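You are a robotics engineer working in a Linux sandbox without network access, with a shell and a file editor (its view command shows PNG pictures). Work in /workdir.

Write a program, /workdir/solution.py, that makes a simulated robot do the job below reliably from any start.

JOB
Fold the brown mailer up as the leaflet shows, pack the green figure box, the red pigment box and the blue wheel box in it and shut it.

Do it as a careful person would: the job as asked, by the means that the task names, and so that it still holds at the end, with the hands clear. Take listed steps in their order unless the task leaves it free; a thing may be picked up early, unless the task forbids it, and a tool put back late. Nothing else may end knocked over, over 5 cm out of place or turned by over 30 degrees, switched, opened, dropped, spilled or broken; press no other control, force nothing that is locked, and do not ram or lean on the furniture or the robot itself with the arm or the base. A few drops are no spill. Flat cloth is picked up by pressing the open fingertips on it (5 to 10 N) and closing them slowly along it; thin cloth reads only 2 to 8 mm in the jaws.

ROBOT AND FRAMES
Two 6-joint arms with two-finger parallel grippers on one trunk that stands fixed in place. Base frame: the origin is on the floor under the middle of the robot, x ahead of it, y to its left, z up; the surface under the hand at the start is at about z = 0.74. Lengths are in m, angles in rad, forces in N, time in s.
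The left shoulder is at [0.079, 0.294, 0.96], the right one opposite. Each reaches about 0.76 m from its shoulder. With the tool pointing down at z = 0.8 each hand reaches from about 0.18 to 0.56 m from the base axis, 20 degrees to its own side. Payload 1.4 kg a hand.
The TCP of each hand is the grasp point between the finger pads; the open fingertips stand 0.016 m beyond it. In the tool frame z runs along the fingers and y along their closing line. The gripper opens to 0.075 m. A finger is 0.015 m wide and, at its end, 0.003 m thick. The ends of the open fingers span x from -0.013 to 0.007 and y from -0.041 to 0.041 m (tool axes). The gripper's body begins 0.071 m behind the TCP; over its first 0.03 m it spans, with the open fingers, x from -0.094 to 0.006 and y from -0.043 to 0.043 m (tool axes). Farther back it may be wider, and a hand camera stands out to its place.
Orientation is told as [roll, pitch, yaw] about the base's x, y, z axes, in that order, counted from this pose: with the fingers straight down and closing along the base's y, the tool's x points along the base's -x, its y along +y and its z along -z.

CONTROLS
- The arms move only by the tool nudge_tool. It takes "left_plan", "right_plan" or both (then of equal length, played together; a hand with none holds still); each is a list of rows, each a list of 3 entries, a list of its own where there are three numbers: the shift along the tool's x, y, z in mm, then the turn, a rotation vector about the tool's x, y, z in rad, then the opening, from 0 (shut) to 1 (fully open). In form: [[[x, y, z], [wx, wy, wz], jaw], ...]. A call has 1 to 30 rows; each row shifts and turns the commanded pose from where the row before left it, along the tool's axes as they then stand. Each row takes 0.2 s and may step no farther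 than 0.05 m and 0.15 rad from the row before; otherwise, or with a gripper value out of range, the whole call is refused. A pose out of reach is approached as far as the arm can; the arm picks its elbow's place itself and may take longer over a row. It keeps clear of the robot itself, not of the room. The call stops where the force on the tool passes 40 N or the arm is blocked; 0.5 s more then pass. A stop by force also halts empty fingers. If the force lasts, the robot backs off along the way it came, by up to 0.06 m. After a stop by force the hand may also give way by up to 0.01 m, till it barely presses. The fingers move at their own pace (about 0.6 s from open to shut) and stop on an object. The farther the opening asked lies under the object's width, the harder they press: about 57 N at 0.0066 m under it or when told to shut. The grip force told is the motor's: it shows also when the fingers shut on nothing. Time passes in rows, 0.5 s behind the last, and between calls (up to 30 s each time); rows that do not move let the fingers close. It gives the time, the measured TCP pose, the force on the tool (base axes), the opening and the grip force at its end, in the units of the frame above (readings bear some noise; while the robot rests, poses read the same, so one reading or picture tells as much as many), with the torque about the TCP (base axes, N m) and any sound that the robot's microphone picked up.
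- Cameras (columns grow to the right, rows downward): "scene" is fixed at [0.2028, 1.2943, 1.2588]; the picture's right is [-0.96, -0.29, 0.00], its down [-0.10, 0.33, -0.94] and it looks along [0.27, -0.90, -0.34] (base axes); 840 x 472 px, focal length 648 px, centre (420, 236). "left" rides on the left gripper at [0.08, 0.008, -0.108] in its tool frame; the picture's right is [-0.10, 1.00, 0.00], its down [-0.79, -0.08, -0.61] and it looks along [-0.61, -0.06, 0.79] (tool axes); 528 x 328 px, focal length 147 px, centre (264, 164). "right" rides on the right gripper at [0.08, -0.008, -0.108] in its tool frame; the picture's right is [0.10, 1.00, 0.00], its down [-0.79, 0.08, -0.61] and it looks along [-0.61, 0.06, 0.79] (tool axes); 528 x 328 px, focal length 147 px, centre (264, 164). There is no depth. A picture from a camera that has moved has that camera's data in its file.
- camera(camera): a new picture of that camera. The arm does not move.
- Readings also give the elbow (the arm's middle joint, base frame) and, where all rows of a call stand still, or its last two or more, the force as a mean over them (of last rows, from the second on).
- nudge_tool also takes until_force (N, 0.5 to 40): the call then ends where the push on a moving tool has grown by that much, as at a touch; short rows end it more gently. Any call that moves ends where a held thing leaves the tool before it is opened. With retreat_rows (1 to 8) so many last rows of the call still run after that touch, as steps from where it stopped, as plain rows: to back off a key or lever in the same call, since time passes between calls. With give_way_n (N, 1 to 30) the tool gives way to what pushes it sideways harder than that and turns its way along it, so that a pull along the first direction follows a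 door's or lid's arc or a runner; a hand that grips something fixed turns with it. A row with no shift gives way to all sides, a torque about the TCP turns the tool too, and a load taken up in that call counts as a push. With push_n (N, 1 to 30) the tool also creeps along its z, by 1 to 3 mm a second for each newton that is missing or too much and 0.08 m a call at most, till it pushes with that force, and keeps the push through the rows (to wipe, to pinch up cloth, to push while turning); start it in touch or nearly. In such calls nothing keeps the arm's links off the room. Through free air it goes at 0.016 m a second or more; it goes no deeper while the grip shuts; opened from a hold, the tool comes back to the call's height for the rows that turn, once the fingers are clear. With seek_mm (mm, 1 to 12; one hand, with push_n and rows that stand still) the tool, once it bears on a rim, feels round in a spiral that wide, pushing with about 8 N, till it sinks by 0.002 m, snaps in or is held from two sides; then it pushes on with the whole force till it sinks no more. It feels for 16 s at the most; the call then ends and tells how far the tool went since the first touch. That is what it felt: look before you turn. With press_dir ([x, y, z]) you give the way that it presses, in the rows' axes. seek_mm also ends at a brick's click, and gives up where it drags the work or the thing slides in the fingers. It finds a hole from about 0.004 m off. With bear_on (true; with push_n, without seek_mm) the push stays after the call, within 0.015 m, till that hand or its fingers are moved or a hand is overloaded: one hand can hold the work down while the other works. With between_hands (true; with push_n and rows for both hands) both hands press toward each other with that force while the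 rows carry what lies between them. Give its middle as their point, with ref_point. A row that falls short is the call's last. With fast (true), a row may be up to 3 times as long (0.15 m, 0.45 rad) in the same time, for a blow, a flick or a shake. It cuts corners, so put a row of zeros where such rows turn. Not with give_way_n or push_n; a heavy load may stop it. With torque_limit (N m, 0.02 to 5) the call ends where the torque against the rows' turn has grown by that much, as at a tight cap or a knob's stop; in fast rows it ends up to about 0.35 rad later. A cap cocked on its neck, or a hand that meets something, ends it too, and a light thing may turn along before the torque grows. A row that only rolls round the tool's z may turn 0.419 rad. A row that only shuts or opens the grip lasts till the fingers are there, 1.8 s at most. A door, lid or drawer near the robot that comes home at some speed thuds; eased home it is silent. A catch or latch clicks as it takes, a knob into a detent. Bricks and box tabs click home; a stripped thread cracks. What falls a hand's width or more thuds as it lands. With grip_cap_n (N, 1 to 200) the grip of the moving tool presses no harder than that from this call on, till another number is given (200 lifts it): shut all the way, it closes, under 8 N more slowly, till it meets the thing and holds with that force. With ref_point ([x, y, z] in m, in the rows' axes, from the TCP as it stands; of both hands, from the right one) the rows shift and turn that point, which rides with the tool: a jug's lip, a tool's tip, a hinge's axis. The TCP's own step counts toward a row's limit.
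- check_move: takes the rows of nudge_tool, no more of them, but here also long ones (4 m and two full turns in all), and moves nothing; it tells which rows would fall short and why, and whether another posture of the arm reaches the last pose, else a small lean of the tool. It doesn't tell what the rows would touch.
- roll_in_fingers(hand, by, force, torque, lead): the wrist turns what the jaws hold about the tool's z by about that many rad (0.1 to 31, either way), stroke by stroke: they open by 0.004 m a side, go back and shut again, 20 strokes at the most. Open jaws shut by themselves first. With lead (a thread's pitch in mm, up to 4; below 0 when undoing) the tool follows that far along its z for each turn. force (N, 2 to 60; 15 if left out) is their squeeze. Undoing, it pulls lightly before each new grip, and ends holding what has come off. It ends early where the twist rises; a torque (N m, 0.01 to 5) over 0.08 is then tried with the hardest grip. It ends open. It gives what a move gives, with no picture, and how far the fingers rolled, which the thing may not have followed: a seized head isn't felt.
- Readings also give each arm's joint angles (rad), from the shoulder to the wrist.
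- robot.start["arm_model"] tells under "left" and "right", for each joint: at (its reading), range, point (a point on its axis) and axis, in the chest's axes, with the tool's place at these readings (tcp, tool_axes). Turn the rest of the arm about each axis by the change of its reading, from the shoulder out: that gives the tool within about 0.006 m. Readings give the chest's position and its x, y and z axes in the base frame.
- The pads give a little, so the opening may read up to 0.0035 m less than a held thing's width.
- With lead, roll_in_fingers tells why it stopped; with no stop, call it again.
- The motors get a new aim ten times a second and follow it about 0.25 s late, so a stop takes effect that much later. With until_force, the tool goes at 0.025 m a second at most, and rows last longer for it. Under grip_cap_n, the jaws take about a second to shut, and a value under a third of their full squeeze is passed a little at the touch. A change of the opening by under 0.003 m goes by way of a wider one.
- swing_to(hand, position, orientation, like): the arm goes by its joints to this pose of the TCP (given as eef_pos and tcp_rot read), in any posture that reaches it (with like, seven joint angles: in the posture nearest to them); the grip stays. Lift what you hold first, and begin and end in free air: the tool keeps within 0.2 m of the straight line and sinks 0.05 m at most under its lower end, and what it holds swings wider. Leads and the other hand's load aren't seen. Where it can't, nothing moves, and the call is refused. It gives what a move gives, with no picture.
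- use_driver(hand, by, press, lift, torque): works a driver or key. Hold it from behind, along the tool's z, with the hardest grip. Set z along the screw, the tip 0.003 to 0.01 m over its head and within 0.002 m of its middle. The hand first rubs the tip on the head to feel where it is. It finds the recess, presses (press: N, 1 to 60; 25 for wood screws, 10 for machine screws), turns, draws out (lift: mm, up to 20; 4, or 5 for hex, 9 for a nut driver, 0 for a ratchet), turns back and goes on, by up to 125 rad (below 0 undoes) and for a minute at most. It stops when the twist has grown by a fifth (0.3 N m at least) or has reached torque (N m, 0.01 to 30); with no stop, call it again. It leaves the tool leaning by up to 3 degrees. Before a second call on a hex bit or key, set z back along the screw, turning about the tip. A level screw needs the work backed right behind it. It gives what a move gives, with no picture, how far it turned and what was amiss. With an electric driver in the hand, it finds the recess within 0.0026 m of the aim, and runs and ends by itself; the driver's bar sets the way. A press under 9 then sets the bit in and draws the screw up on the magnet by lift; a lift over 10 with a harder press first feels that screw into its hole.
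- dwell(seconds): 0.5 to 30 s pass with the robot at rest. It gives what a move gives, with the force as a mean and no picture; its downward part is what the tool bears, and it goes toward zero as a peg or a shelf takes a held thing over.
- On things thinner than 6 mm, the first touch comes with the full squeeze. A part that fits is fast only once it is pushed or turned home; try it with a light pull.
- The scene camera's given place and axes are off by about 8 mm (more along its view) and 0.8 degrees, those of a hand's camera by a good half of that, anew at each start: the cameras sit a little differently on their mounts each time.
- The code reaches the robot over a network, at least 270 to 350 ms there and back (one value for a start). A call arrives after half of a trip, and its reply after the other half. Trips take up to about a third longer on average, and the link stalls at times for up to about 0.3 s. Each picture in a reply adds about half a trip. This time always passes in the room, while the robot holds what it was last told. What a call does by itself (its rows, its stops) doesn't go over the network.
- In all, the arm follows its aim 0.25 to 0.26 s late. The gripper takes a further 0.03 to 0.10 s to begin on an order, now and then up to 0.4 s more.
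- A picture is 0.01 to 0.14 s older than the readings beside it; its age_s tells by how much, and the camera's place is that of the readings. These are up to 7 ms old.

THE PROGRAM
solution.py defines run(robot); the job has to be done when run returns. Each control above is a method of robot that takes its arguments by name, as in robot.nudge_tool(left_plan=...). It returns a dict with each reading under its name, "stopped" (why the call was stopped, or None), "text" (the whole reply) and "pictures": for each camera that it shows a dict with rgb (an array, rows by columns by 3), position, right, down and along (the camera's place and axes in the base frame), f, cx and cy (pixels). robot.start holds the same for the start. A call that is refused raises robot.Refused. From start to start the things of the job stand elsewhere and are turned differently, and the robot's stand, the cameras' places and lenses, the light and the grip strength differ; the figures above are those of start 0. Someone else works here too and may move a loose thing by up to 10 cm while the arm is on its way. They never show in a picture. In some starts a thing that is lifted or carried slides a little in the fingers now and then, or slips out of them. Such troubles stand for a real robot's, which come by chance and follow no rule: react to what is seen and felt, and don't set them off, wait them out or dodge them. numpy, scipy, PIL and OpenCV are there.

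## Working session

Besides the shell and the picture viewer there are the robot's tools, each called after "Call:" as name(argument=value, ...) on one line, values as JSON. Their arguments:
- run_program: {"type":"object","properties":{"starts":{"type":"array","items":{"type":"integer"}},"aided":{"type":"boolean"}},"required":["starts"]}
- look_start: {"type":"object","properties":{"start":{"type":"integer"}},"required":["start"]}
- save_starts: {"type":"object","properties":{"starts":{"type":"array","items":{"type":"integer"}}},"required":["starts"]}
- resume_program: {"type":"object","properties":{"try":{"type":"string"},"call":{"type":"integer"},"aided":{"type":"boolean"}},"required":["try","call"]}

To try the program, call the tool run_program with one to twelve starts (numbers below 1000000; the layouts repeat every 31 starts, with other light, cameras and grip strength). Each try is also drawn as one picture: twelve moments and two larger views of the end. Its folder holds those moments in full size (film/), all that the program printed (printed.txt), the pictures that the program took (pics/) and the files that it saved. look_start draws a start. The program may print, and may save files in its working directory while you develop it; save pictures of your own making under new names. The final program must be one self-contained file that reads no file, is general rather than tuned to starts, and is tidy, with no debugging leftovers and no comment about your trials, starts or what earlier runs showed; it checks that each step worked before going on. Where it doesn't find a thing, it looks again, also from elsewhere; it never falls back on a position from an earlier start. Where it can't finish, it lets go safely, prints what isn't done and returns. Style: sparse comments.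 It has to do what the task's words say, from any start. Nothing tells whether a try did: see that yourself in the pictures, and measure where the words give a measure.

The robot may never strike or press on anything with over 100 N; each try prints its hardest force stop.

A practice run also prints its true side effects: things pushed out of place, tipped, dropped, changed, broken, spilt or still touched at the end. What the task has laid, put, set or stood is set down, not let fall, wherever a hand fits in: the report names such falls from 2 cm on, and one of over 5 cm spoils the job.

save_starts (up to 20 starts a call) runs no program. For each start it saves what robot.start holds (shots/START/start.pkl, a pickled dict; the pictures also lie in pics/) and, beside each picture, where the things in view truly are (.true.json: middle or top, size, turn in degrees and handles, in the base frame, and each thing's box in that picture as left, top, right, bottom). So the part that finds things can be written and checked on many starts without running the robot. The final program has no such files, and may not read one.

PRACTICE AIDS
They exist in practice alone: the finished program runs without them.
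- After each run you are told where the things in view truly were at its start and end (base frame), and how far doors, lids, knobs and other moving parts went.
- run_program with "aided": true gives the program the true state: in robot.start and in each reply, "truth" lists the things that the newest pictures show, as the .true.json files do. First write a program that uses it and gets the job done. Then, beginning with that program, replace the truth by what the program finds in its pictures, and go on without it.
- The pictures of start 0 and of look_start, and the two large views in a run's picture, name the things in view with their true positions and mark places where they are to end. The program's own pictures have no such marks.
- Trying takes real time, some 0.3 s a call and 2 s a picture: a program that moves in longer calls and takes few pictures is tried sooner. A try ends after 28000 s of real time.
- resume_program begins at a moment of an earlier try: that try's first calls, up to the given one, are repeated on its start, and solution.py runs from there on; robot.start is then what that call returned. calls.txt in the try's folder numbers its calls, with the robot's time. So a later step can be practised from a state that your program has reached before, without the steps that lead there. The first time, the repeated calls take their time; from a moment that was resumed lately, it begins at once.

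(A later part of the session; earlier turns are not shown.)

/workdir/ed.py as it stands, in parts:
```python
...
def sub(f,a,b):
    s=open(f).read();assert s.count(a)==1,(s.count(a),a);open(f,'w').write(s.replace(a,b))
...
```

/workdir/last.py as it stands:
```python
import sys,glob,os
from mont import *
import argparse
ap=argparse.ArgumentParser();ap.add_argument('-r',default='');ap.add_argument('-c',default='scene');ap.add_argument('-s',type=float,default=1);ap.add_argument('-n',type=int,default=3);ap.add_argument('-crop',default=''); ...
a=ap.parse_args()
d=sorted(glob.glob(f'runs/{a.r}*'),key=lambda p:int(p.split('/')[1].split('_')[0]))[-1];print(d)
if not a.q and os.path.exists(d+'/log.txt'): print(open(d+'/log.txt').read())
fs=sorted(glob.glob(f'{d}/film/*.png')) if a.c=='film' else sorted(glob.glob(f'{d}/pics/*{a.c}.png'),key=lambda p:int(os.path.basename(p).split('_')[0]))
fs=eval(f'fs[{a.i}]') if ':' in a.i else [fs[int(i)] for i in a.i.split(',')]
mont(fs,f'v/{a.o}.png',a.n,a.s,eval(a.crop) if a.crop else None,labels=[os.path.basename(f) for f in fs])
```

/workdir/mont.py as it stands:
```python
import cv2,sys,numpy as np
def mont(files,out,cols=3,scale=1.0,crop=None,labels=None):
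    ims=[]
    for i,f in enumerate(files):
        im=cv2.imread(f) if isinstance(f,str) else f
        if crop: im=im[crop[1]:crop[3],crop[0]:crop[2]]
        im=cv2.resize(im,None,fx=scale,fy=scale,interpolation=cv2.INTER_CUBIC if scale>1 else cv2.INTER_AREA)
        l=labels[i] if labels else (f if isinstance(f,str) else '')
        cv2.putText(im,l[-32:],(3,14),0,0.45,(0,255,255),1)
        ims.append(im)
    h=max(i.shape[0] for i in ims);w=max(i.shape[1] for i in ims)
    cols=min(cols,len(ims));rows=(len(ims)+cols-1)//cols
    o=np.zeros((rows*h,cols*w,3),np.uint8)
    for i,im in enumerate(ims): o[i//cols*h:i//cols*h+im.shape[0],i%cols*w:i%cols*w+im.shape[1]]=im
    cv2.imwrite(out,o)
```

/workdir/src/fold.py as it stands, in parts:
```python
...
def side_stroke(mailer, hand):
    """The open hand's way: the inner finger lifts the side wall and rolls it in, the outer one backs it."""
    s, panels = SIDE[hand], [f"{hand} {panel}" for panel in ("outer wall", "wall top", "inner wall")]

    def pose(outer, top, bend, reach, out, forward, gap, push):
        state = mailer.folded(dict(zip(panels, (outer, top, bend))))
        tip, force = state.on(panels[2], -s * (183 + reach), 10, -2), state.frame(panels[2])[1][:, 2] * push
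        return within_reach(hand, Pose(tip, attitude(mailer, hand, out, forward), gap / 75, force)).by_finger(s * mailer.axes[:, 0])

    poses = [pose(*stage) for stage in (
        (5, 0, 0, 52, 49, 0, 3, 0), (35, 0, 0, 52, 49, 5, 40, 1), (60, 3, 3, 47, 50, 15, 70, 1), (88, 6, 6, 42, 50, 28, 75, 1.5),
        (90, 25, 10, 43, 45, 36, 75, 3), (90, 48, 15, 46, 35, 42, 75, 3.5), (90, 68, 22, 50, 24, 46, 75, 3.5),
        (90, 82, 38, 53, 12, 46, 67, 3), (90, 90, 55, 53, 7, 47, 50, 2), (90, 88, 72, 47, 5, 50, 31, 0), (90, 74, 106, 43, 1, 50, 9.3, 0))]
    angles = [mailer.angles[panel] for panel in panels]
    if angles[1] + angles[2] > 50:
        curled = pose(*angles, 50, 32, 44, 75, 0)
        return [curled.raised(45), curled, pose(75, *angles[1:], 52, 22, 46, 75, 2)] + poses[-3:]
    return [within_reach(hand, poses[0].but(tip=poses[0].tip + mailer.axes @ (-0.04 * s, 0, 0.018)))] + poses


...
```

```bash
cd /workdir && cat src/dev.py && cat tabs3.py && cat ed.py && cat sm
```

```text
import pickle, sys, time, traceback, base64
def fm(a,n=0): return ','.join(f'{x:.{n}f}' for x in a)
def short(n): return ''.join(w[0] for w in n.split())
class Spy:
    def __init__(s,robot):
        s.robot=robot;s.start=robot.start;s.Refused=robot.Refused;s.n=RESUME[0] if RESUME else 0;s.T={};s.at=dict.fromkeys(PANELS,-9);s.out=open('log.txt','w');s.marks={};s.views=[];s.calls=[];s.note(s.start);s.dry='hq' in robot.__dict__;s.cell=None;s.last={};s.quiet=0
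    def note(s,r):
        s.seen=[]
        for t in r.get('truth') or []: n=t['name'].replace('brown mailer ','');s.T[n]=t;s.at[n]=s.n;s.seen.append(n)
        s.t=r.get('t',getattr(s,'t',0))
    def say(s,*a): print(*a,file=s.out,flush=True)
    def truth(s):
        if s.dry: b=s.robot.d.body('brown mailer');R=b.xmat.reshape(3,3).copy();return Mailer(b.xpos-R[:,2]*.0014,R,{n:t['now'] for n,t in s.T.items() if 'now' in t})
        m=s.T.get('brown mailer');return m and Mailer.at(*m['centre'][:2],m['yaw'],{n:t['now'] for n,t in s.T.items() if 'now' in t})
    def changes(s):
        m=s.T.get('brown mailer');o=[]
        if not m: return ''
        now={short(n):vec(t['now']) for n,t in s.T.items() if 'now' in t};now['M']=vec(*vec(*m['centre'][:2])*1000,m['yaw'],m['tilt'])
        now.update({n[:3].upper():vec(*vec(*t['centre'])*1000,t['yaw'],t.get('tilt',0)) for n,t in s.T.items() if n in BOXES})
            if np.abs(v-s.last.get(k,0)).max()>1.9: s.last[k]=v;o.append(k+':'+fm(v))
        return ' '.join(o)
    def __getattr__(s,k):
        def call(**kw):
            r=getattr(s.robot,k)(**kw);s.n+=1;s.note(r)
            if k!='camera':
                s.calls.append((s.n,{k:v for k,v in r.items() if k!='pictures'},{h:tuple(a.aim) for h,a in s.cell.arms.items()}))
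                for l in r['text'].split('\n'):
                    if not l.startswith(('t:','left_','right_','chest','left joints','right joints','stops so far')) and 'as was asked' not in l: s.say(' TXT',l[:200])
            return r
        return call
def say(*a): spy.say(*a)
def mark(name):
    c=spy.cell;M=c.mailer
    st=dict(cell={k:v for k,v in c.__dict__.items() if k not in('robot','arms','mailer','picked_at')},M=M and (M.origin,M.axes,M.angles),arms={h:{**a.__dict__,'aim':tuple(a.aim)} for h,a in c.arms.items()},T=spy.T)
    spy.marks[name]=(spy.n,pickle.dumps(st));say('==',name,spy.n,f't{spy.t}')
    if spy.dry: pickle.dump((spy.robot.state(),spy.marks[name]),open(name+'.mark','wb'))
def digest(tag):
    T=spy.truth() or spy.cell.mailer
    if T: now={short(n):a for n,a in T.angles.items()};say('##',tag,fm(T.place*[1e3,1e3,1]),*[f'{k}:{a:.0f}' for k,a in now.items() if abs(a-spy.seen_angles.get(k,0))>3]);spy.seen_angles=now
def chain(c,first=0,last=99,tries=4):
    globals()['ATTEMPTS']=tries
    for i,(_,s) in list(enumerate(STEPS))[first:last]:
        ok=attempt(c,s);digest(i)
        if not ok: return say('## FAILED')
        mark(str(i+1))
def report(e):
    say('TROUBLE',spy.n,str(e)[:90],*[f.name for f in traceback.extract_tb(e.__traceback__) if f.name not in('move','wrapped')][2:]);digest('t')
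def marked(name):
    f=globals()[name]
    def wrapped(c,*a,**k):
        tag=name+''.join(x[0] for x in a if isinstance(x,str))
        while tag in spy.marks: tag+='+'
        mark(tag);return f(c,*a,**k)
    globals()[name]=wrapped
for _n in 'hold_back fold_ear raise_side hook_front roll_side take_stock hold_tuck bend_tuck'.split(): marked(_n)
Spy.seen_angles={}
def where():
    f=sys._getframe(2)
    while f.f_code.co_name in('travel','rest','move'): f=f.f_back
    return f.f_code.co_name[:12]
_move=Rig.move
def move(c,goals,*a,**k):
    tr=sys._getframe(1).f_code.co_name=='travel'
    if SPLIT and not tr and where() in SPLIT and any(isinstance(g,list) for g in goals.values()):
        G={h:g if isinstance(g,list) else [g] for h,g in goals.items()}
        for i in range(max(map(len,G.values()))): move(c,{h:g[min(i,len(g)-1)] for h,g in G.items()},*a,**k)
        return
    try: _move(c,goals,*a,**k)
    finally:
        ch=spy.changes();M=c.mailer
        if M and (ch or not tr and not spy.quiet):
            say(where(),*[f"{h[0].upper()}{fm((a.pose.tip-M.origin)@M.axes*1000)} e{fm((a.pose.tip-a.aim.tip)@M.axes*1000)} F{fm(a.felt@M.axes)}"+(f" g{a.gap*1000:.2g}" if a.gap>.0003 else '') for h,a in c.arms.items() if h in goals],ch)
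Rig.move=move
_picture=Cell.picture
def picture(c,name):
    if spy.dry: spy.camera(camera=name);return None
    v=_picture(c,name);M=c.mailer
    spy.views.append(dict(locked=set(c.locked),n=spy.n,fn=where(),T=dict(spy.T),seen=spy.seen,errors=c.errors,cov=c.covariance.copy(),M=M and (M.origin,M.axes,M.angles),v={**{k:x for k,x in v.__dict__.items() if k not in('log','hidden')}},arms={h:tuple(a.pose) for h,a in c.arms.items()}));return v
Cell.picture=picture
def dry_patches():
    G=globals()
    def fit(c,*a,**k): c.mailer=spy.truth();c.support=1;return 1
    Cell.fit=fit;Cell.scan=lambda *a,**k:None;G['find_blank']=lambda v:spy.truth();G['find_box']=lambda v,n,floor=0:vec(*spy.T[n]['centre'][:2],spy.T[n]['yaw'])
def check(c):
    T=spy.truth()
    if T and not spy.dry: say(' est-true',fm((c.mailer.place-T.place)*[1e3,1e3,1],1),*[f'{short(n)}{c.mailer.angles.get(n,0)-a:+.0f}' for n,a in T.angles.items() if abs(c.mailer.angles.get(n,0)-a)>5 and spy.at[n]>spy.n-3],f's{c.support:.2f}')
_observe=Cell.observe;CHEAT=0
def observe(c,cams,*a,**k):
    _observe(c,cams,*a,**k);check(c)
    if not spy.dry: spy.views[-1]['obs']=(len(cams),a,{n:[m.__dict__ for m in x] if n=='options' else x for n,x in k.items()},where())
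    if CHEAT and spy.truth(): c.mailer=c.mailer.folded({n:x for n,x in spy.truth().angles.items() if abs(x-c.mailer.angles.get(n,0))>8 and spy.at[n]>spy.n-len(cams)})
    return c.mailer
Cell.observe=observe
job=globals().get('run')
def run(robot):
    global spy
    spy=Spy(robot);c=spy.cell=Cell(spy)
    if spy.dry: dry_patches()
    st=getattr(robot,'botstate',None) if spy.dry else RESUME and base64.b64decode(RESUME[1])
    if st:
        st=pickle.loads(st);c.mailer=st['M'] and Mailer(*st['M']);spy.T={**st['T'],**spy.T};c.__dict__.update(st['cell'])
        for h,a in st['arms'].items(): c.arms[h].__dict__.update({**a,'aim':Pose(*a['aim'])})
        for h,a in st.get('aims',{}).items(): c.arms[h].row_to(Pose(*a))
    elif spy.dry: c.mailer=spy.truth()
    say('start',spy.changes())
    try: main(c)
    except (Trouble,robot.Refused) as e: say('TROUBLE',str(e)[:150],[f.name+':'+str(f.lineno) for f in traceback.extract_tb(e.__traceback__)][1:-2])
    except Exception: say(repr(sys.exc_info()[1]),[f.name+':'+str(f.lineno) for f in traceback.extract_tb(sys.exc_info()[2])][1:])
    mark('end');pickle.dump(spy.marks,open('marks.pkl','wb'))
    if not spy.dry: pickle.dump(spy.views,open('views.pkl','wb'));pickle.dump(spy.calls,open('calls.pkl','wb'))
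import sys,pickle,glob,numpy as np
exec(open('/workdir/lib.py').read())
d=glob.glob(f'runs/{sys.argv[1]}*')[0];h=sys.argv[2];lo,hi=map(int,sys.argv[3:5])
calls=pickle.load(open(d+'/calls.pkl','rb'));T={};mk=pickle.load(open(d+'/marks.pkl','rb'));st=pickle.loads(mk.get('roll_side'+h[0],mk['end'])[1]);T.update(st['T'])
A=Arm(h);A.__dict__.update(st['arms'][h]);A.aim=Pose(*A.aim)
for n,rep,aims in calls:
    T.update({t['name'].replace('brown mailer ',''):t for t in rep.get('truth') or []})
    if lo<=n<=hi:
        a,b,c=[T[f'{h} {k}']['now'] for k in('outer wall','wall top','inner wall')];m=T['brown mailer'];M=Mailer.at(*m['centre'][:2],m['yaw'],{})
        B=np.radians([a,a+b,a+b+c]);w=103.2+np.cos(B)@[73,6.8,73.6];A.read(rep);A.row_to(Pose(*aims[h]));P=A.pose;y=P.R[:,1]@M.axes
        print(n,'top%.1f w%.1f gap%.1f grip%.0f'%(b,w,rep[h+'_finger_gap']*1e3,rep[h+'_finger_force']),'tip',((P.tip-M.origin)@M.axes*1e3).round(0),'tw%.1f lean%.1f'%(np.degrees(y[1]*y[0]),np.degrees(y[2]*y[0])),'F',(A.felt@M.axes).round(0),'cmd%.0f'%-A.aim.force[2],rep.get('heard') or '',str(rep['stopped'] or '')[32:52])
import re
def sub(f,a,b):
    s=open(f).read();assert s.count(a)==1,(s.count(a),a);open(f,'w').write(s.replace(a,b))
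def fn(f,name,text):
    """replace (or append) a top-level function"""
    s=open(f).read();m=re.search(rf'^def {name}\(.*?(?=^\S|\Z)',s[0:],re.S|re.M) if f'def {name}(' in s else None
    if m:
        i=m.start();j=re.search(r'\n\n\n(?=\S)|\Z',s[i:]).start()+i;s=s[:i]+text.strip('\n')+(s[j:] or '\n') if text else s[:i]+s[j+3:]
    else: s=s.rstrip('\n')+'\n\n\n'+text.strip('\n')+'\n'
    open(f,'w').write(s)
def put(f,text):
    for t in re.split(r'\n\n\n(?=def )',text.strip('\n')): fn(f,re.match(r'def (\w+)',t)[1],t)
#!/bin/sh
# ./sm [run]: step summary
n=${1:-$(ls runs | tail -1 | cut -c1-3)}; for d in runs/${n}*; do echo "# $d"; grep -E '^##|TROUBLE|TXT|Error|False' $d/log.txt | sed 's/^## //' | cut -c1-170; done
```

```bash
cd /workdir && cp -r src bak/src_107 && python - <<'E'
from ed import *
sub('src/fold.py','def pose(outer, top, bend, reach, out, forward, gap, push):','def pose(outer, top, bend, reach, out, forward, gap, push, v=10):')
sub('src/fold.py','-s * (183 + reach), 10, -2)','-s * (183 + reach), v, -2)')
sub('src/fold.py','(90, 90, 55, 53, 7, 47, 50, 2), (90, 88, 72, 47, 5, 50, 31, 0), (90, 74, 106, 43, 1, 50, 9.3, 0))]','(90, 90, 55, 53, 7, 47, 50, 2, 14),\n        (90, 88, 72, 47, 5, 51, 31, 0, 24), (90, 74, 106, 43, 1, 51, 9.3, 0, 24))]')
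E
./x 'roll_side(c,"right")' -r 107_start111:roll_sider
```

```text
resume 107_start111 269
```

Call:
resume_program(try="107_start111", call=269, aided=true)

```text
start 111: the program ran to its end; ended at 659 s after 19 calls; force stops 0; side effects: mailer front is still touched; mailer left back ear is still touched; mailer right roll is still touched; picture: runs/109_start111/film.png
truly, at the start (base frame, m): brown mailer middle [0.407, 0.125, 0.741], turned -76.0 degrees; green figure box middle [0.35, -0.336, 0.748], turned 32.0 degrees; brown mailer inside top [0.41, 0.126, 0.743], turned -76.0 degrees; red pigment box middle [0.553, -0.177, 0.748], turned 48.0 degrees; blue wheel box middle [0.476, -0.298, 0.748], turned -15.0 degrees; brown mailer front wall middle [0.312, 0.102, 0.741], turned to 0.0 degrees (shut 90.0, open 0.0); brown mailer right front ear middle [0.343, -0.022, 0.741], turned to -0.0 degrees (shut 90.0, open 0.0); brown mailer right inner wall middle [0.459, -0.088, 0.741], turned to 0.0 degrees (shut 90.0, open 0.0); brown mailer right outer wall middle [0.44, -0.011, 0.741], turned to 0.0 degrees (shut 90.0, open 0.0); brown mailer left front ear middle [0.282, 0.226, 0.741], turned to -0.0 degrees (shut 90.0, open 0.0); brown mailer right wall top middle [0.449, -0.05, 0.741], turned to 0.0 degrees (shut 90.0, open 0.0); brown mailer left outer wall middle [0.373, 0.261, 0.741], turned to 0.0 degrees (shut 90.0, open 0.0); brown mailer back wall middle [0.502, 0.148, 0.741], turned to -0.0 degrees (shut 90.0, open 0.0); brown mailer right back ear middle [0.531, 0.024, 0.741], turned to 0.0 degrees (shut 90.0, open 0.0); brown mailer left wall top middle [0.364, 0.3, 0.741], turned to 0.0 degrees (shut 90.0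, open 0.0); brown mailer left back ear middle [0.47, 0.272, 0.741], turned to 0.0 degrees (shut 90.0, open 0.0)
truly, at the end (base frame, m): brown mailer middle [0.466, 0.052, 0.741], turned -86.0 degrees; green figure box middle [0.35, -0.336, 0.748], turned 32.0 degrees; brown mailer inside top [0.47, 0.053, 0.743], turned -86.0 degrees; red pigment box middle [0.575, -0.335, 0.748], turned -2.0 degrees; blue wheel box middle [0.472, -0.332, 0.748], turned -1.0 degrees; brown mailer left back ear middle [0.497, 0.14, 0.776], turned to 120.4 degrees (shut 90.0, open 0.0); brown mailer right inner wall middle [0.473, -0.044, 0.779], turned to 91.2 degrees (shut 90.0, open 0.0); brown mailer right outer wall middle [0.473, -0.051, 0.778], turned to 89.8 degrees (shut 90.0, open 0.0); brown mailer right back ear middle [0.507, -0.045, 0.776], turned to 89.6 degrees (shut 90.0, open 0.0); brown mailer right wall top middle [0.473, -0.048, 0.815], turned to 89.2 degrees (shut 90.0, open 0.0); brown mailer right front ear middle [0.439, -0.05, 0.777], turned to 89.6 degrees (shut 90.0, open 0.0); brown mailer left outer wall middle [0.457, 0.192, 0.742], turned to 0.4 degrees (shut 90.0, open 0.0); brown mailer back wall middle [0.527, 0.056, 0.778], turned to 90.5 degrees (shut 90.0, open 0.0); brown mailer left wall top middle [0.454, 0.232, 0.742], turned to 1.1 degrees (shut 90.0, open 0.0); brown mailer left front ear middle [0.395, 0.175, 0.777], turned to 0.4 degrees (shut 90.0, open 0.0); brown mailer left lid wing middle [0.547, 0.178, 0.867], turned to 0.1 degrees (shut 90.0, open 0.0)
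truly, parts that move: brown mailer front wall turns from 90 (shut) to 0 (open) degrees: 0 at the start, 0 to 88.8 on the way, 88.2 at the end; brown mailer right front ear turns from 90 (shut) to 0 (open) degrees: -0 at the start, -0 to 169.2 on the way, 89.6 at the end; brown mailer right inner wall turns from 90 (shut) to 0 (open) degrees: 0 at the start, 0 to 109.8 on the way, 91.2 at the end; brown mailer right outer wall turns from 90 (shut) to 0 (open) degrees: 0 at the start, 0 to 90.3 on the way, 89.8 at the end; brown mailer left front ear turns from 90 (shut) to 0 (open) degrees: -0 at the start, -0 to 0.4 on the way, 0.4 at the end; brown mailer right wall top turns from 90 (shut) to 0 (open) degrees: 0 at the start, 0 to 89.2 on the way, 89.2 at the end; brown mailer left outer wall turns from 90 (shut) to 0 (open) degrees: 0 at the start, -0.1 to 2.2 on the way, 0.4 at the end; brown mailer back wall turns from 90 (shut) to 0 (open) degrees: -0 at the start, -0.1 to 147.5 on the way, 90.5 at the end
```

```bash
cd /workdir && ./sm | head -20; python tabs3.py 109 right 272 300
```

```text
# runs/109_start111
 TXT stopped in row 5 (right hand): the held thing left the tool; the commanded pose is now the measured one
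 TXT stopped in row 2 (right hand): the held thing left the tool; the commanded pose is now the measured one
 TXT heard: click, click
273 top1.2 w231.2 gap1.9 grip0 tip [268.  18.  29.] tw0.5 lean-28.4 F [-0. -1. -0.] cmd-0  
274 top5.9 w107.0 gap74.0 grip0 tip [127.  13.  93.] tw0.4 lean-28.2 F [1. 1. 0.] cmd0  
275 top66.7 w69.1 gap28.6 grip2 tip [81. 24. 33.] tw1.7 lean-5.3 F [ 0. -2.  1.] cmd-0  
276 top65.3 w66.2 gap31.0 grip0 tip [80. 26. 34.] tw1.6 lean-5.4 F [-1.  1. -0.] cmd-0  
277 top71.5 w65.7 gap30.7 grip0 tip [80. 30. 38.] tw1.6 lean-5.8 F [-0. -1. 21.] cmd17  
278 top72.8 w65.8 gap31.0 grip1 tip [82. 28. 34.] tw1.2 lean-5.4 F [-0.  0.  0.] cmd-0  
279 top69.2 w95.6 gap9.9 grip7 tip [87. 29. 37.] tw1.6 lean-1.1 F [-1.  1. 16.] cmd20  
280 top69.4 w95.4 gap13.8 grip0 tip [86. 30. 37.] tw1.4 lean-1.4 F [-1.  1. 17.] cmd20  
281 top59.9 w68.8 gap30.6 grip0 tip [83. 27. 35.] tw1.5 lean-5.8 F [-2.  1.  0.] cmd-0  
282 top77.3 w67.5 gap30.6 grip0 tip [80. 29. 36.] tw1.8 lean-6.4 F [ 2. -4. 22.] cmd17  
283 top72.8 w67.4 gap30.7 grip1 tip [83. 27. 33.] tw1.3 lean-6.1 F [ 0. -1.  2.] cmd-0  
284 top74.3 w95.8 gap13.0 grip0 tip [84. 30. 41.] tw1.9 lean-2.0 F [-0. -1. -1.] cmd20  he held thing left t
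285 top74.4 w95.8 gap13.0 grip0 tip [86. 31. 40.] tw2.0 lean-1.7 F [-0. -0.  0.] cmd20  he held thing left t
286 top87.6 w96.8 gap10.0 grip0 tip [86. 26. 34.] tw1.2 lean-0.7 F [ 2. -1. 16.] cmd20 click, click 
287 top88.0 w95.8 gap13.9 grip0 tip [86. 27. 35.] tw1.1 lean-1.0 F [-0.  0. 16.] cmd20  
288 top89.2 w96.9 gap14.1 grip0 tip [87. 26. 33.] tw1.0 lean-0.9 F [ 0. -0.  6.] cmd10  
```

```bash
cd /workdir && ./x 'roll_side(c,"left")' -r 107_start110:roll_sidel
```

```text
resume 107_start110 323
```

Call:
resume_program(try="107_start110", call=323, aided=true)

```text
start 110: the program ran to its end; ended at 841 s after 39 calls; force stops 0; side effects: mailer right side is still touched; mailer right inner is still touched; mailer left side is still touched; mailer left roll is still touched; picture: runs/110_start110/film.png
truly, at the start (base frame, m): brown mailer middle [0.352, 0.31, 0.741], turned -109.0 degrees; green figure box middle [0.452, 0.054, 0.748], turned 165.0 degrees; brown mailer inside top [0.356, 0.308, 0.743], turned -109.0 degrees; red pigment box middle [0.491, -0.234, 0.748], turned 4.0 degrees; blue wheel box middle [0.55, -0.086, 0.748], turned -33.0 degrees; brown mailer right front ear middle [0.219, 0.22, 0.741], turned to -0.0 degrees (shut 90.0, open 0.0); brown mailer front wall middle [0.259, 0.341, 0.741], turned to 0.0 degrees (shut 90.0, open 0.0); brown mailer right outer wall middle [0.307, 0.177, 0.741], turned to 0.0 degrees (shut 90.0, open 0.0); brown mailer right wall top middle [0.294, 0.139, 0.741], turned to 0.0 degrees (shut 90.0, open 0.0); brown mailer right back ear middle [0.403, 0.158, 0.741], turned to 0.0 degrees (shut 90.0, open 0.0); brown mailer back wall middle [0.445, 0.278, 0.741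], turned to -0.0 degrees (shut 90.0, open 0.0); brown mailer right inner wall middle [0.282, 0.102, 0.741], turned to 0.0 degrees (shut 90.0, open 0.0); brown mailer left front ear middle [0.301, 0.462, 0.741], turned to -0.0 degrees (shut 90.0, open 0.0); brown mailer left outer wall middle [0.397, 0.442, 0.741], turned to 0.0 degrees (shut 90.0, open 0.0); brown mailer left back ear middle [0.484, 0.4, 0.741], turned to 0.0 degrees (shut 90.0, open 0.0); brown mailer right lid wing middle [0.498, 0.134, 0.741], turned to 0.0 degrees (shut 90.0, open 0.0)
truly, at the end (base frame, m): brown mailer middle [0.435, 0.019, 0.741], turned -88.0 degrees; green figure box middle [0.574, -0.312, 0.748], turned -179.0 degrees; brown mailer inside top [0.439, 0.02, 0.743], turned -88.0 degrees; red pigment box middle [0.355, -0.319, 0.748], turned 1.0 degrees; blue wheel box middle [0.462, -0.314, 0.748], turned 1.0 degrees; brown mailer left inner wall middle [0.431, 0.116, 0.78], turned to 98.5 degrees (shut 90.0, open 0.0); brown mailer left outer wall middle [0.431, 0.123, 0.778], turned to 89.6 degrees (shut 90.0, open 0.0); brown mailer right inner wall middle [0.438, -0.077, 0.78], turned to 100.2 degrees (shut 90.0, open 0.0); brown mailer right outer wall middle [0.438, -0.084, 0.778], turned to 89.7 degrees (shut 90.0, open 0.0); brown mailer right wall top middle [0.438, -0.081, 0.815], turned to 80.1 degrees (shut 90.0, open 0.0); brown mailer left back ear middle [0.469, 0.121, 0.779], turned to 89.5 degrees (shut 90.0, open 0.0); brown mailer right front ear middle [0.4, -0.082, 0.78], turned to 89.5 degrees (shut 90.0, open 0.0); brown mailer left wall top middle [0.431, 0.12, 0.815], turned to 80.9 degrees (shut 90.0, open 0.0); brown mailer right back ear middle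 [0.476, -0.079, 0.779], turned to 89.5 degrees (shut 90.0, open 0.0); brown mailer left front ear middle [0.393, 0.118, 0.78], turned to 89.6 degrees (shut 90.0, open 0.0); brown mailer back wall middle [0.5, 0.022, 0.778], turned to 83.8 degrees (shut 90.0, open 0.0)
truly, parts that move: brown mailer right front ear turns from 90 (shut) to 0 (open) degrees: -0 at the start, -0 to 166.6 on the way, 89.5 at the end; brown mailer front wall turns from 90 (shut) to 0 (open) degrees: 0 at the start, 0 to 91.1 on the way, 83.6 at the end; brown mailer right outer wall turns from 90 (shut) to 0 (open) degrees: 0 at the start, -0.1 to 90.2 on the way, 89.7 at the end; brown mailer right wall top turns from 90 (shut) to 0 (open) degrees: 0 at the start, 0 to 85.3 on the way, 80.1 at the end; brown mailer right back ear turns from 90 (shut) to 0 (open) degrees: 0 at the start, -28.5 to 170.1 on the way, 89.5 at the end; brown mailer back wall turns from 90 (shut) to 0 (open) degrees: -0 at the start, -0.1 to 148.3 on the way, 83.8 at the end; brown mailer right inner wall turns from 90 (shut) to 0 (open) degrees: 0 at the start, -0.1 to 112.2 on the way, 100.2 at the end; brown mailer left front ear turns from 90 (shut) to 0 (open) degrees: -0 at the start, -0 to 165.7 on the way, 89.6 at the end
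```

```bash
cd /workdir && ./sm | grep -v 'left the tool' | head -20; python tabs3.py 110 left 329 350
```

```text
# runs/110_start110
 TXT heard: click, click
329 top83.7 w68.8 gap31.2 grip2 tip [-85.  24.  32.] tw-1.5 lean5.6 F [-2. -3.  6.] cmd-0  
330 top82.8 w67.0 gap30.8 grip0 tip [-85.  25.  34.] tw-1.7 lean5.8 F [ 2. -0. -0.] cmd-0  
331 top86.3 w66.6 gap30.8 grip0 tip [-83.  28.  37.] tw-1.8 lean5.9 F [-0. -6. 25.] cmd17  
332 top86.3 w67.1 gap30.8 grip0 tip [-85.  26.  34.] tw-1.5 lean5.4 F [ 0. -0. -0.] cmd-0  
333 top69.5 w93.5 gap12.5 grip0 tip [-89.  31.  42.] tw-1.4 lean2.2 F [1. 0. 1.] cmd20  e held thing left th
334 top69.6 w94.8 gap10.1 grip8 tip [-91.  29.  38.] tw-1.4 lean1.8 F [ 0. -2. 19.] cmd20  
335 top69.9 w94.6 gap14.0 grip0 tip [-89.  29.  38.] tw-1.4 lean2.0 F [ 0. -2. 20.] cmd20  
336 top69.6 w94.6 gap30.8 grip0 tip [-85.  27.  36.] tw-1.0 lean5.8 F [ 1. -0.  1.] cmd-0  
337 top69.6 w94.6 gap30.8 grip0 tip [-86.  27.  35.] tw-0.9 lean5.8 F [-1.  0.  0.] cmd-0  
338 top70.0 w94.5 gap30.8 grip0 tip [-85.  31.  39.] tw-1.4 lean6.5 F [-1. -3. 23.] cmd17  
339 top69.7 w94.5 gap30.8 grip0 tip [-87.  28.  35.] tw-0.8 lean6.1 F [ 1. -0.  0.] cmd-0  
340 top69.4 w95.3 gap10.1 grip7 tip [-91.  31.  38.] tw-2.1 lean1.6 F [ 3.  2. 10.] cmd20  
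341 top69.6 w95.2 gap13.7 grip0 tip [-90.  30.  37.] tw-2.2 lean1.8 F [ 2.  2. 13.] cmd20  
342 top69.5 w95.2 gap31.2 grip0 tip [-88.  29.  34.] tw-1.9 lean5.7 F [ 0. -0.  2.] cmd-0  
343 top69.3 w95.0 gap31.2 grip0 tip [-85.  32.  38.] tw-2.2 lean6.4 F [-3. -6. 26.] cmd17  
344 top69.5 w95.0 gap31.2 grip0 tip [-88.  30.  35.] tw-1.9 lean5.8 F [-0. -1.  1.] cmd-0  
345 top69.3 w95.4 gap10.1 grip1 tip [-88.  32.  41.] tw-2.3 lean2.2 F [ 0. -1.  0.] cmd20  e held thing left th
346 top69.4 w94.4 gap10.5 grip10 tip [-91.  31.  37.] tw-2.7 lean1.7 F [-0. -2. 25.] cmd20  
347 top70.1 w94.5 gap14.4 grip0 tip [-89.  32.  38.] tw-2.5 lean1.8 F [-1. -4. 24.] cmd20  
348 top69.6 w94.4 gap30.8 grip0 tip [-88.  31.  35.] tw-2.0 lean5.5 F [ 1. -0. -1.] cmd-0  
349 top69.6 w94.4 gap30.8 grip0 tip [-88.  31.  35.] tw-1.9 lean5.5 F [ 0. -1. -0.] cmd-0  
350 top70.1 w94.2 gap30.8 grip0 tip [-86.  34.  38.] tw-2.2 lean6.2 F [-3. -6. 23.] cmd17  
```

```bash
cd /workdir && python tabs3.py 110 left 351 362; python tabs3.py 107_start110 left 329 345; python last.py -r 110 -c film -i=8:10 -q -n 2 -s 1
```

```text
351 top69.7 w94.1 gap30.8 grip0 tip [-88.  31.  34.] tw-1.7 lean5.7 F [-1. -2.  3.] cmd-0  
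352 top69.3 w95.4 gap10.1 grip1 tip [-89.  35.  46.] tw-2.5 lean1.6 F [ 2.  1. -1.] cmd20  e held thing left th
353 top68.8 w94.7 gap10.5 grip10 tip [-90.  28.  36.] tw-3.3 lean1.6 F [ 1.  2. 13.] cmd20  
354 top69.8 w94.6 gap14.0 grip0 tip [-90.  28.  36.] tw-3.2 lean1.7 F [ 2.  3. 12.] cmd20  
355 top69.1 w71.9 gap30.8 grip0 tip [-88.  29.  34.] tw-2.0 lean5.0 F [-0. -1.  2.] cmd-0  
356 top68.8 w69.9 gap30.8 grip0 tip [-87.  30.  35.] tw-2.0 lean5.3 F [ 1. -0.  1.] cmd-0  
357 top84.2 w66.7 gap30.8 grip0 tip [-82.  34.  37.] tw-2.4 lean6.1 F [-1. -7. 28.] cmd17  
358 top76.1 w66.6 gap30.8 grip0 tip [-85.  31.  35.] tw-2.1 lean6.0 F [ 1. -1.  1.] cmd-0  
359 top69.2 w95.4 gap10.1 grip2 tip [-88.  32.  41.] tw-1.7 lean1.8 F [ 1. -0. -1.] cmd20  e held thing left th
360 top80.6 w96.9 gap9.7 grip2 tip [-92.  31.  36.] tw-2.1 lean1.2 F [ 1. -0. 17.] cmd20 click, click 
361 top80.8 w95.7 gap14.4 grip0 tip [-90.  31.  36.] tw-2.3 lean1.8 F [ 2. -0. 16.] cmd20  
362 top80.9 w95.7 gap14.4 grip0 tip [-90.  30.  35.] tw-2.1 lean1.7 F [0. 0. 8.] cmd10  
329 top84.3 w66.5 gap30.8 grip1 tip [-83.  13.  32.] tw-1.5 lean6.6 F [1. 0. 1.] cmd-0  
330 top83.4 w64.7 gap30.8 grip1 tip [-84.  13.  36.] tw-1.4 lean6.5 F [ 2.  0. -0.] cmd-0  
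331 top86.2 w72.2 gap30.8 grip1 tip [-86.  14.  34.] tw-1.5 lean5.5 F [-2. -4. 22.] cmd17  
332 top85.5 w69.9 gap30.8 grip1 tip [-87.  12.  33.] tw-1.3 lean5.5 F [ 1. -0. -1.] cmd-0  
333 top69.3 w95.3 gap10.1 grip3 tip [-88.  11.  37.] tw-1.7 lean1.9 F [-0.  0.  1.] cmd20  e held thing left th
334 top73.0 w96.8 gap10.5 grip3 tip [-92.   6.  28.] tw-1.7 lean1.1 F [ 1.  1. 14.] cmd20  
335 top72.9 w95.7 gap14.0 grip0 tip [-91.   6.  28.] tw-1.7 lean1.4 F [ 1.  1. 12.] cmd20  
336 top72.9 w95.7 gap30.8 grip0 tip [-89.  11.  35.] tw-0.8 lean4.9 F [-0. -0. -1.] cmd-0  
337 top72.9 w95.7 gap30.8 grip0 tip [-88.  13.  37.] tw-0.8 lean5.3 F [ 1.  0. -1.] cmd-0  
338 top72.9 w95.7 gap30.8 grip0 tip [-91.   7.  29.] tw-1.0 lean4.7 F [-2. -5. 23.] cmd17  
339 top72.9 w95.7 gap30.8 grip0 tip [-91.   6.  27.] tw-0.5 lean4.4 F [-0. -1.  0.] cmd-0  
340 top78.1 w96.8 gap9.4 grip5 tip [-92.  11.  32.] tw-2.5 lean1.1 F [1. 2. 8.] cmd20  
341 top78.2 w95.8 gap14.0 grip0 tip [-91.  11.  32.] tw-2.8 lean1.4 F [ 4.  2. 11.] cmd20  
342 top78.1 w95.7 gap30.8 grip0 tip [-89.   5.  26.] tw-2.4 lean4.5 F [-0. -1.  0.] cmd-0  
343 top78.1 w95.7 gap30.8 grip0 tip [-87.   9.  29.] tw-2.6 lean5.1 F [-2. -7. 24.] cmd17  
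344 top78.1 w95.7 gap30.8 grip0 tip [-89.   7.  26.] tw-2.2 lean4.9 F [-0. -2.  0.] cmd-0  
345 top78.0 w96.8 gap9.4 grip1 tip [-92.   8.  29.] tw-1.7 lean0.8 F [ 2.  0. 15.] cmd20  
runs/110_start110
```

View /workdir/v/a.png

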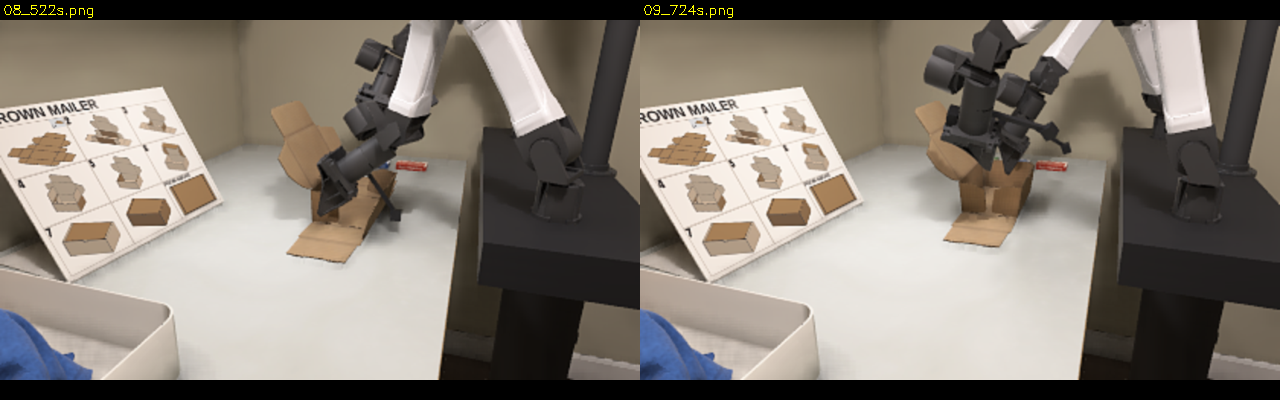

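```bash
cd /workdir && sed -i 's/1, 51, 9.3, 0, 24/1, 51, 8.0, 0, 22/; s/5, 51, 31, 0, 24/5, 51, 31, 0, 22/' src/fold.py && ./x 'roll_side(c,"left")' -r 107_start110:roll_sidel
```

```text
resume 107_start110 323
```

Call:
resume_program(try="107_start110", call=323, aided=true)

```text
start 110: the program ran to its end; ended at 791 s after 17 calls; force stops 0; side effects: mailer right side is still touched; mailer right inner is still touched; mailer left roll is still touched; picture: runs/111_start110/film.png
truly, at the start (base frame, m): brown mailer middle [0.352, 0.31, 0.741], turned -109.0 degrees; green figure box middle [0.452, 0.054, 0.748], turned 165.0 degrees; brown mailer inside top [0.356, 0.308, 0.743], turned -109.0 degrees; red pigment box middle [0.491, -0.234, 0.748], turned 4.0 degrees; blue wheel box middle [0.55, -0.086, 0.748], turned -33.0 degrees; brown mailer right front ear middle [0.219, 0.22, 0.741], turned to -0.0 degrees (shut 90.0, open 0.0); brown mailer front wall middle [0.259, 0.341, 0.741], turned to 0.0 degrees (shut 90.0, open 0.0); brown mailer right outer wall middle [0.307, 0.177, 0.741], turned to 0.0 degrees (shut 90.0, open 0.0); brown mailer right wall top middle [0.294, 0.139, 0.741], turned to 0.0 degrees (shut 90.0, open 0.0); brown mailer right back ear middle [0.403, 0.158, 0.741], turned to 0.0 degrees (shut 90.0, open 0.0); brown mailer back wall middle [0.445, 0.278, 0.741], turned to -0.0 degrees (shut 90.0, open 0.0); brown mailer right inner wall middle [0.282, 0.102, 0.741], turned to 0.0 degrees (shut 90.0, open 0.0); brown mailer left front ear middle [0.301, 0.462, 0.741], turned to -0.0 degrees (shut 90.0, open 0.0); brown mailer left outer wall middle [0.397, 0.442, 0.741], turned to 0.0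 degrees (shut 90.0, open 0.0); brown mailer left back ear middle [0.484, 0.4, 0.741], turned to 0.0 degrees (shut 90.0, open 0.0); brown mailer right lid wing middle [0.498, 0.134, 0.741], turned to 0.0 degrees (shut 90.0, open 0.0)
truly, at the end (base frame, m): brown mailer middle [0.437, 0.018, 0.741], turned -89.0 degrees; green figure box middle [0.574, -0.312, 0.748], turned -179.0 degrees; brown mailer inside top [0.441, 0.018, 0.743], turned -89.0 degrees; red pigment box middle [0.355, -0.319, 0.748], turned 1.0 degrees; blue wheel box middle [0.462, -0.314, 0.748], turned 1.0 degrees; brown mailer left outer wall middle [0.435, 0.121, 0.778], turned to 89.9 degrees (shut 90.0, open 0.0); brown mailer left inner wall middle [0.435, 0.114, 0.779], turned to 96.7 degrees (shut 90.0, open 0.0); brown mailer right inner wall middle [0.439, -0.079, 0.78], turned to 99.3 degrees (shut 90.0, open 0.0); brown mailer right outer wall middle [0.44, -0.086, 0.778], turned to 90.3 degrees (shut 90.0, open 0.0); brown mailer right wall top middle [0.439, -0.082, 0.815], turned to 81.0 degrees (shut 90.0, open 0.0); brown mailer left back ear middle [0.473, 0.118, 0.779], turned to 89.6 degrees (shut 90.0, open 0.0); brown mailer right front ear middle [0.402, -0.083, 0.779], turned to 89.9 degrees (shut 90.0, open 0.0); brown mailer left wall top middle [0.435, 0.117, 0.815], turned to 82.7 degrees (shut 90.0, open 0.0); brown mailer left front ear middle [0.398, 0.117, 0.779], turned to 89.8 degrees (shut 90.0, open 0.0); brown mailer right back ear middle [0.477, -0.082, 0.779], turned to 89.9 degrees (shut 90.0, open 0.0); brown mailer front wall middle [0.372, 0.016, 0.778], turned to 83.8 degrees (shut 90.0, open 0.0)
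truly, parts that move: brown mailer right front ear turns from 90 (shut) to 0 (open) degrees: -0 at the start, -0 to 89.9 on the way, 89.9 at the end; brown mailer front wall turns from 90 (shut) to 0 (open) degrees: 0 at the start, 0 to 83.9 on the way, 83.8 at the end; brown mailer right outer wall turns from 90 (shut) to 0 (open) degrees: 0 at the start, 0 to 90.3 on the way, 90.3 at the end; brown mailer right wall top turns from 90 (shut) to 0 (open) degrees: 0 at the start, 0 to 81 on the way, 81 at the end; brown mailer right back ear turns from 90 (shut) to 0 (open) degrees: 0 at the start, 0 to 89.9 on the way, 89.9 at the end; brown mailer back wall turns from 90 (shut) to 0 (open) degrees: -0 at the start, -0 to 84 on the way, 83.9 at the end; brown mailer right inner wall turns from 90 (shut) to 0 (open) degrees: 0 at the start, 0 to 99.4 on the way, 99.3 at the end; brown mailer left front ear turns from 90 (shut) to 0 (open) degrees: -0 at the start, -0 to 90.4 on the way, 89.8 at the end
```

```bash
cd /workdir && ./sm | grep -v 'left the tool' | head -20; python tabs3.py 111 left 331 350;  ./x 'roll_side(c,"left")' -r 107_start113:roll_sidel
```

```text
# runs/111_start110
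 TXT heard: click, click
331 top86.4 w66.5 gap30.8 grip0 tip [-83.  26.  37.] tw-2.0 lean5.9 F [-1. -6. 25.] cmd17  
332 top86.4 w66.8 gap30.8 grip0 tip [-85.  24.  34.] tw-1.6 lean5.4 F [ 0. -0. -0.] cmd-0  
333 top69.2 w95.6 gap9.4 grip14 tip [-91.  27.  39.] tw-1.2 lean1.3 F [ 2.  1. 14.] cmd20  
334 top69.7 w95.4 gap14.4 grip0 tip [-89.  27.  38.] tw-1.2 lean1.5 F [ 1.  0. 17.] cmd20  
335 top69.4 w95.3 gap31.2 grip0 tip [-89.  25.  36.] tw-0.9 lean5.6 F [ 0.  1. -0.] cmd-0  
336 top69.2 w95.2 gap31.6 grip0 tip [-88.  26.  36.] tw-1.2 lean5.8 F [-3. -9. 28.] cmd17  
337 top69.2 w95.2 gap31.6 grip1 tip [-90.  23.  35.] tw-0.7 lean5.5 F [-0. -4.  3.] cmd-0  
338 top76.6 w96.8 gap9.4 grip8 tip [-91.  27.  38.] tw-1.1 lean1.0 F [ 2.  2. 12.] cmd20  
339 top82.7 w95.7 gap14.4 grip0 tip [-91.  26.  36.] tw-0.9 lean1.0 F [-1.  1. 16.] cmd20 click, click 
340 top82.7 w95.7 gap14.4 grip0 tip [-92.  25.  35.] tw-0.7 lean1.0 F [2. 2. 5.] cmd10  
resume 107_start113 297
```

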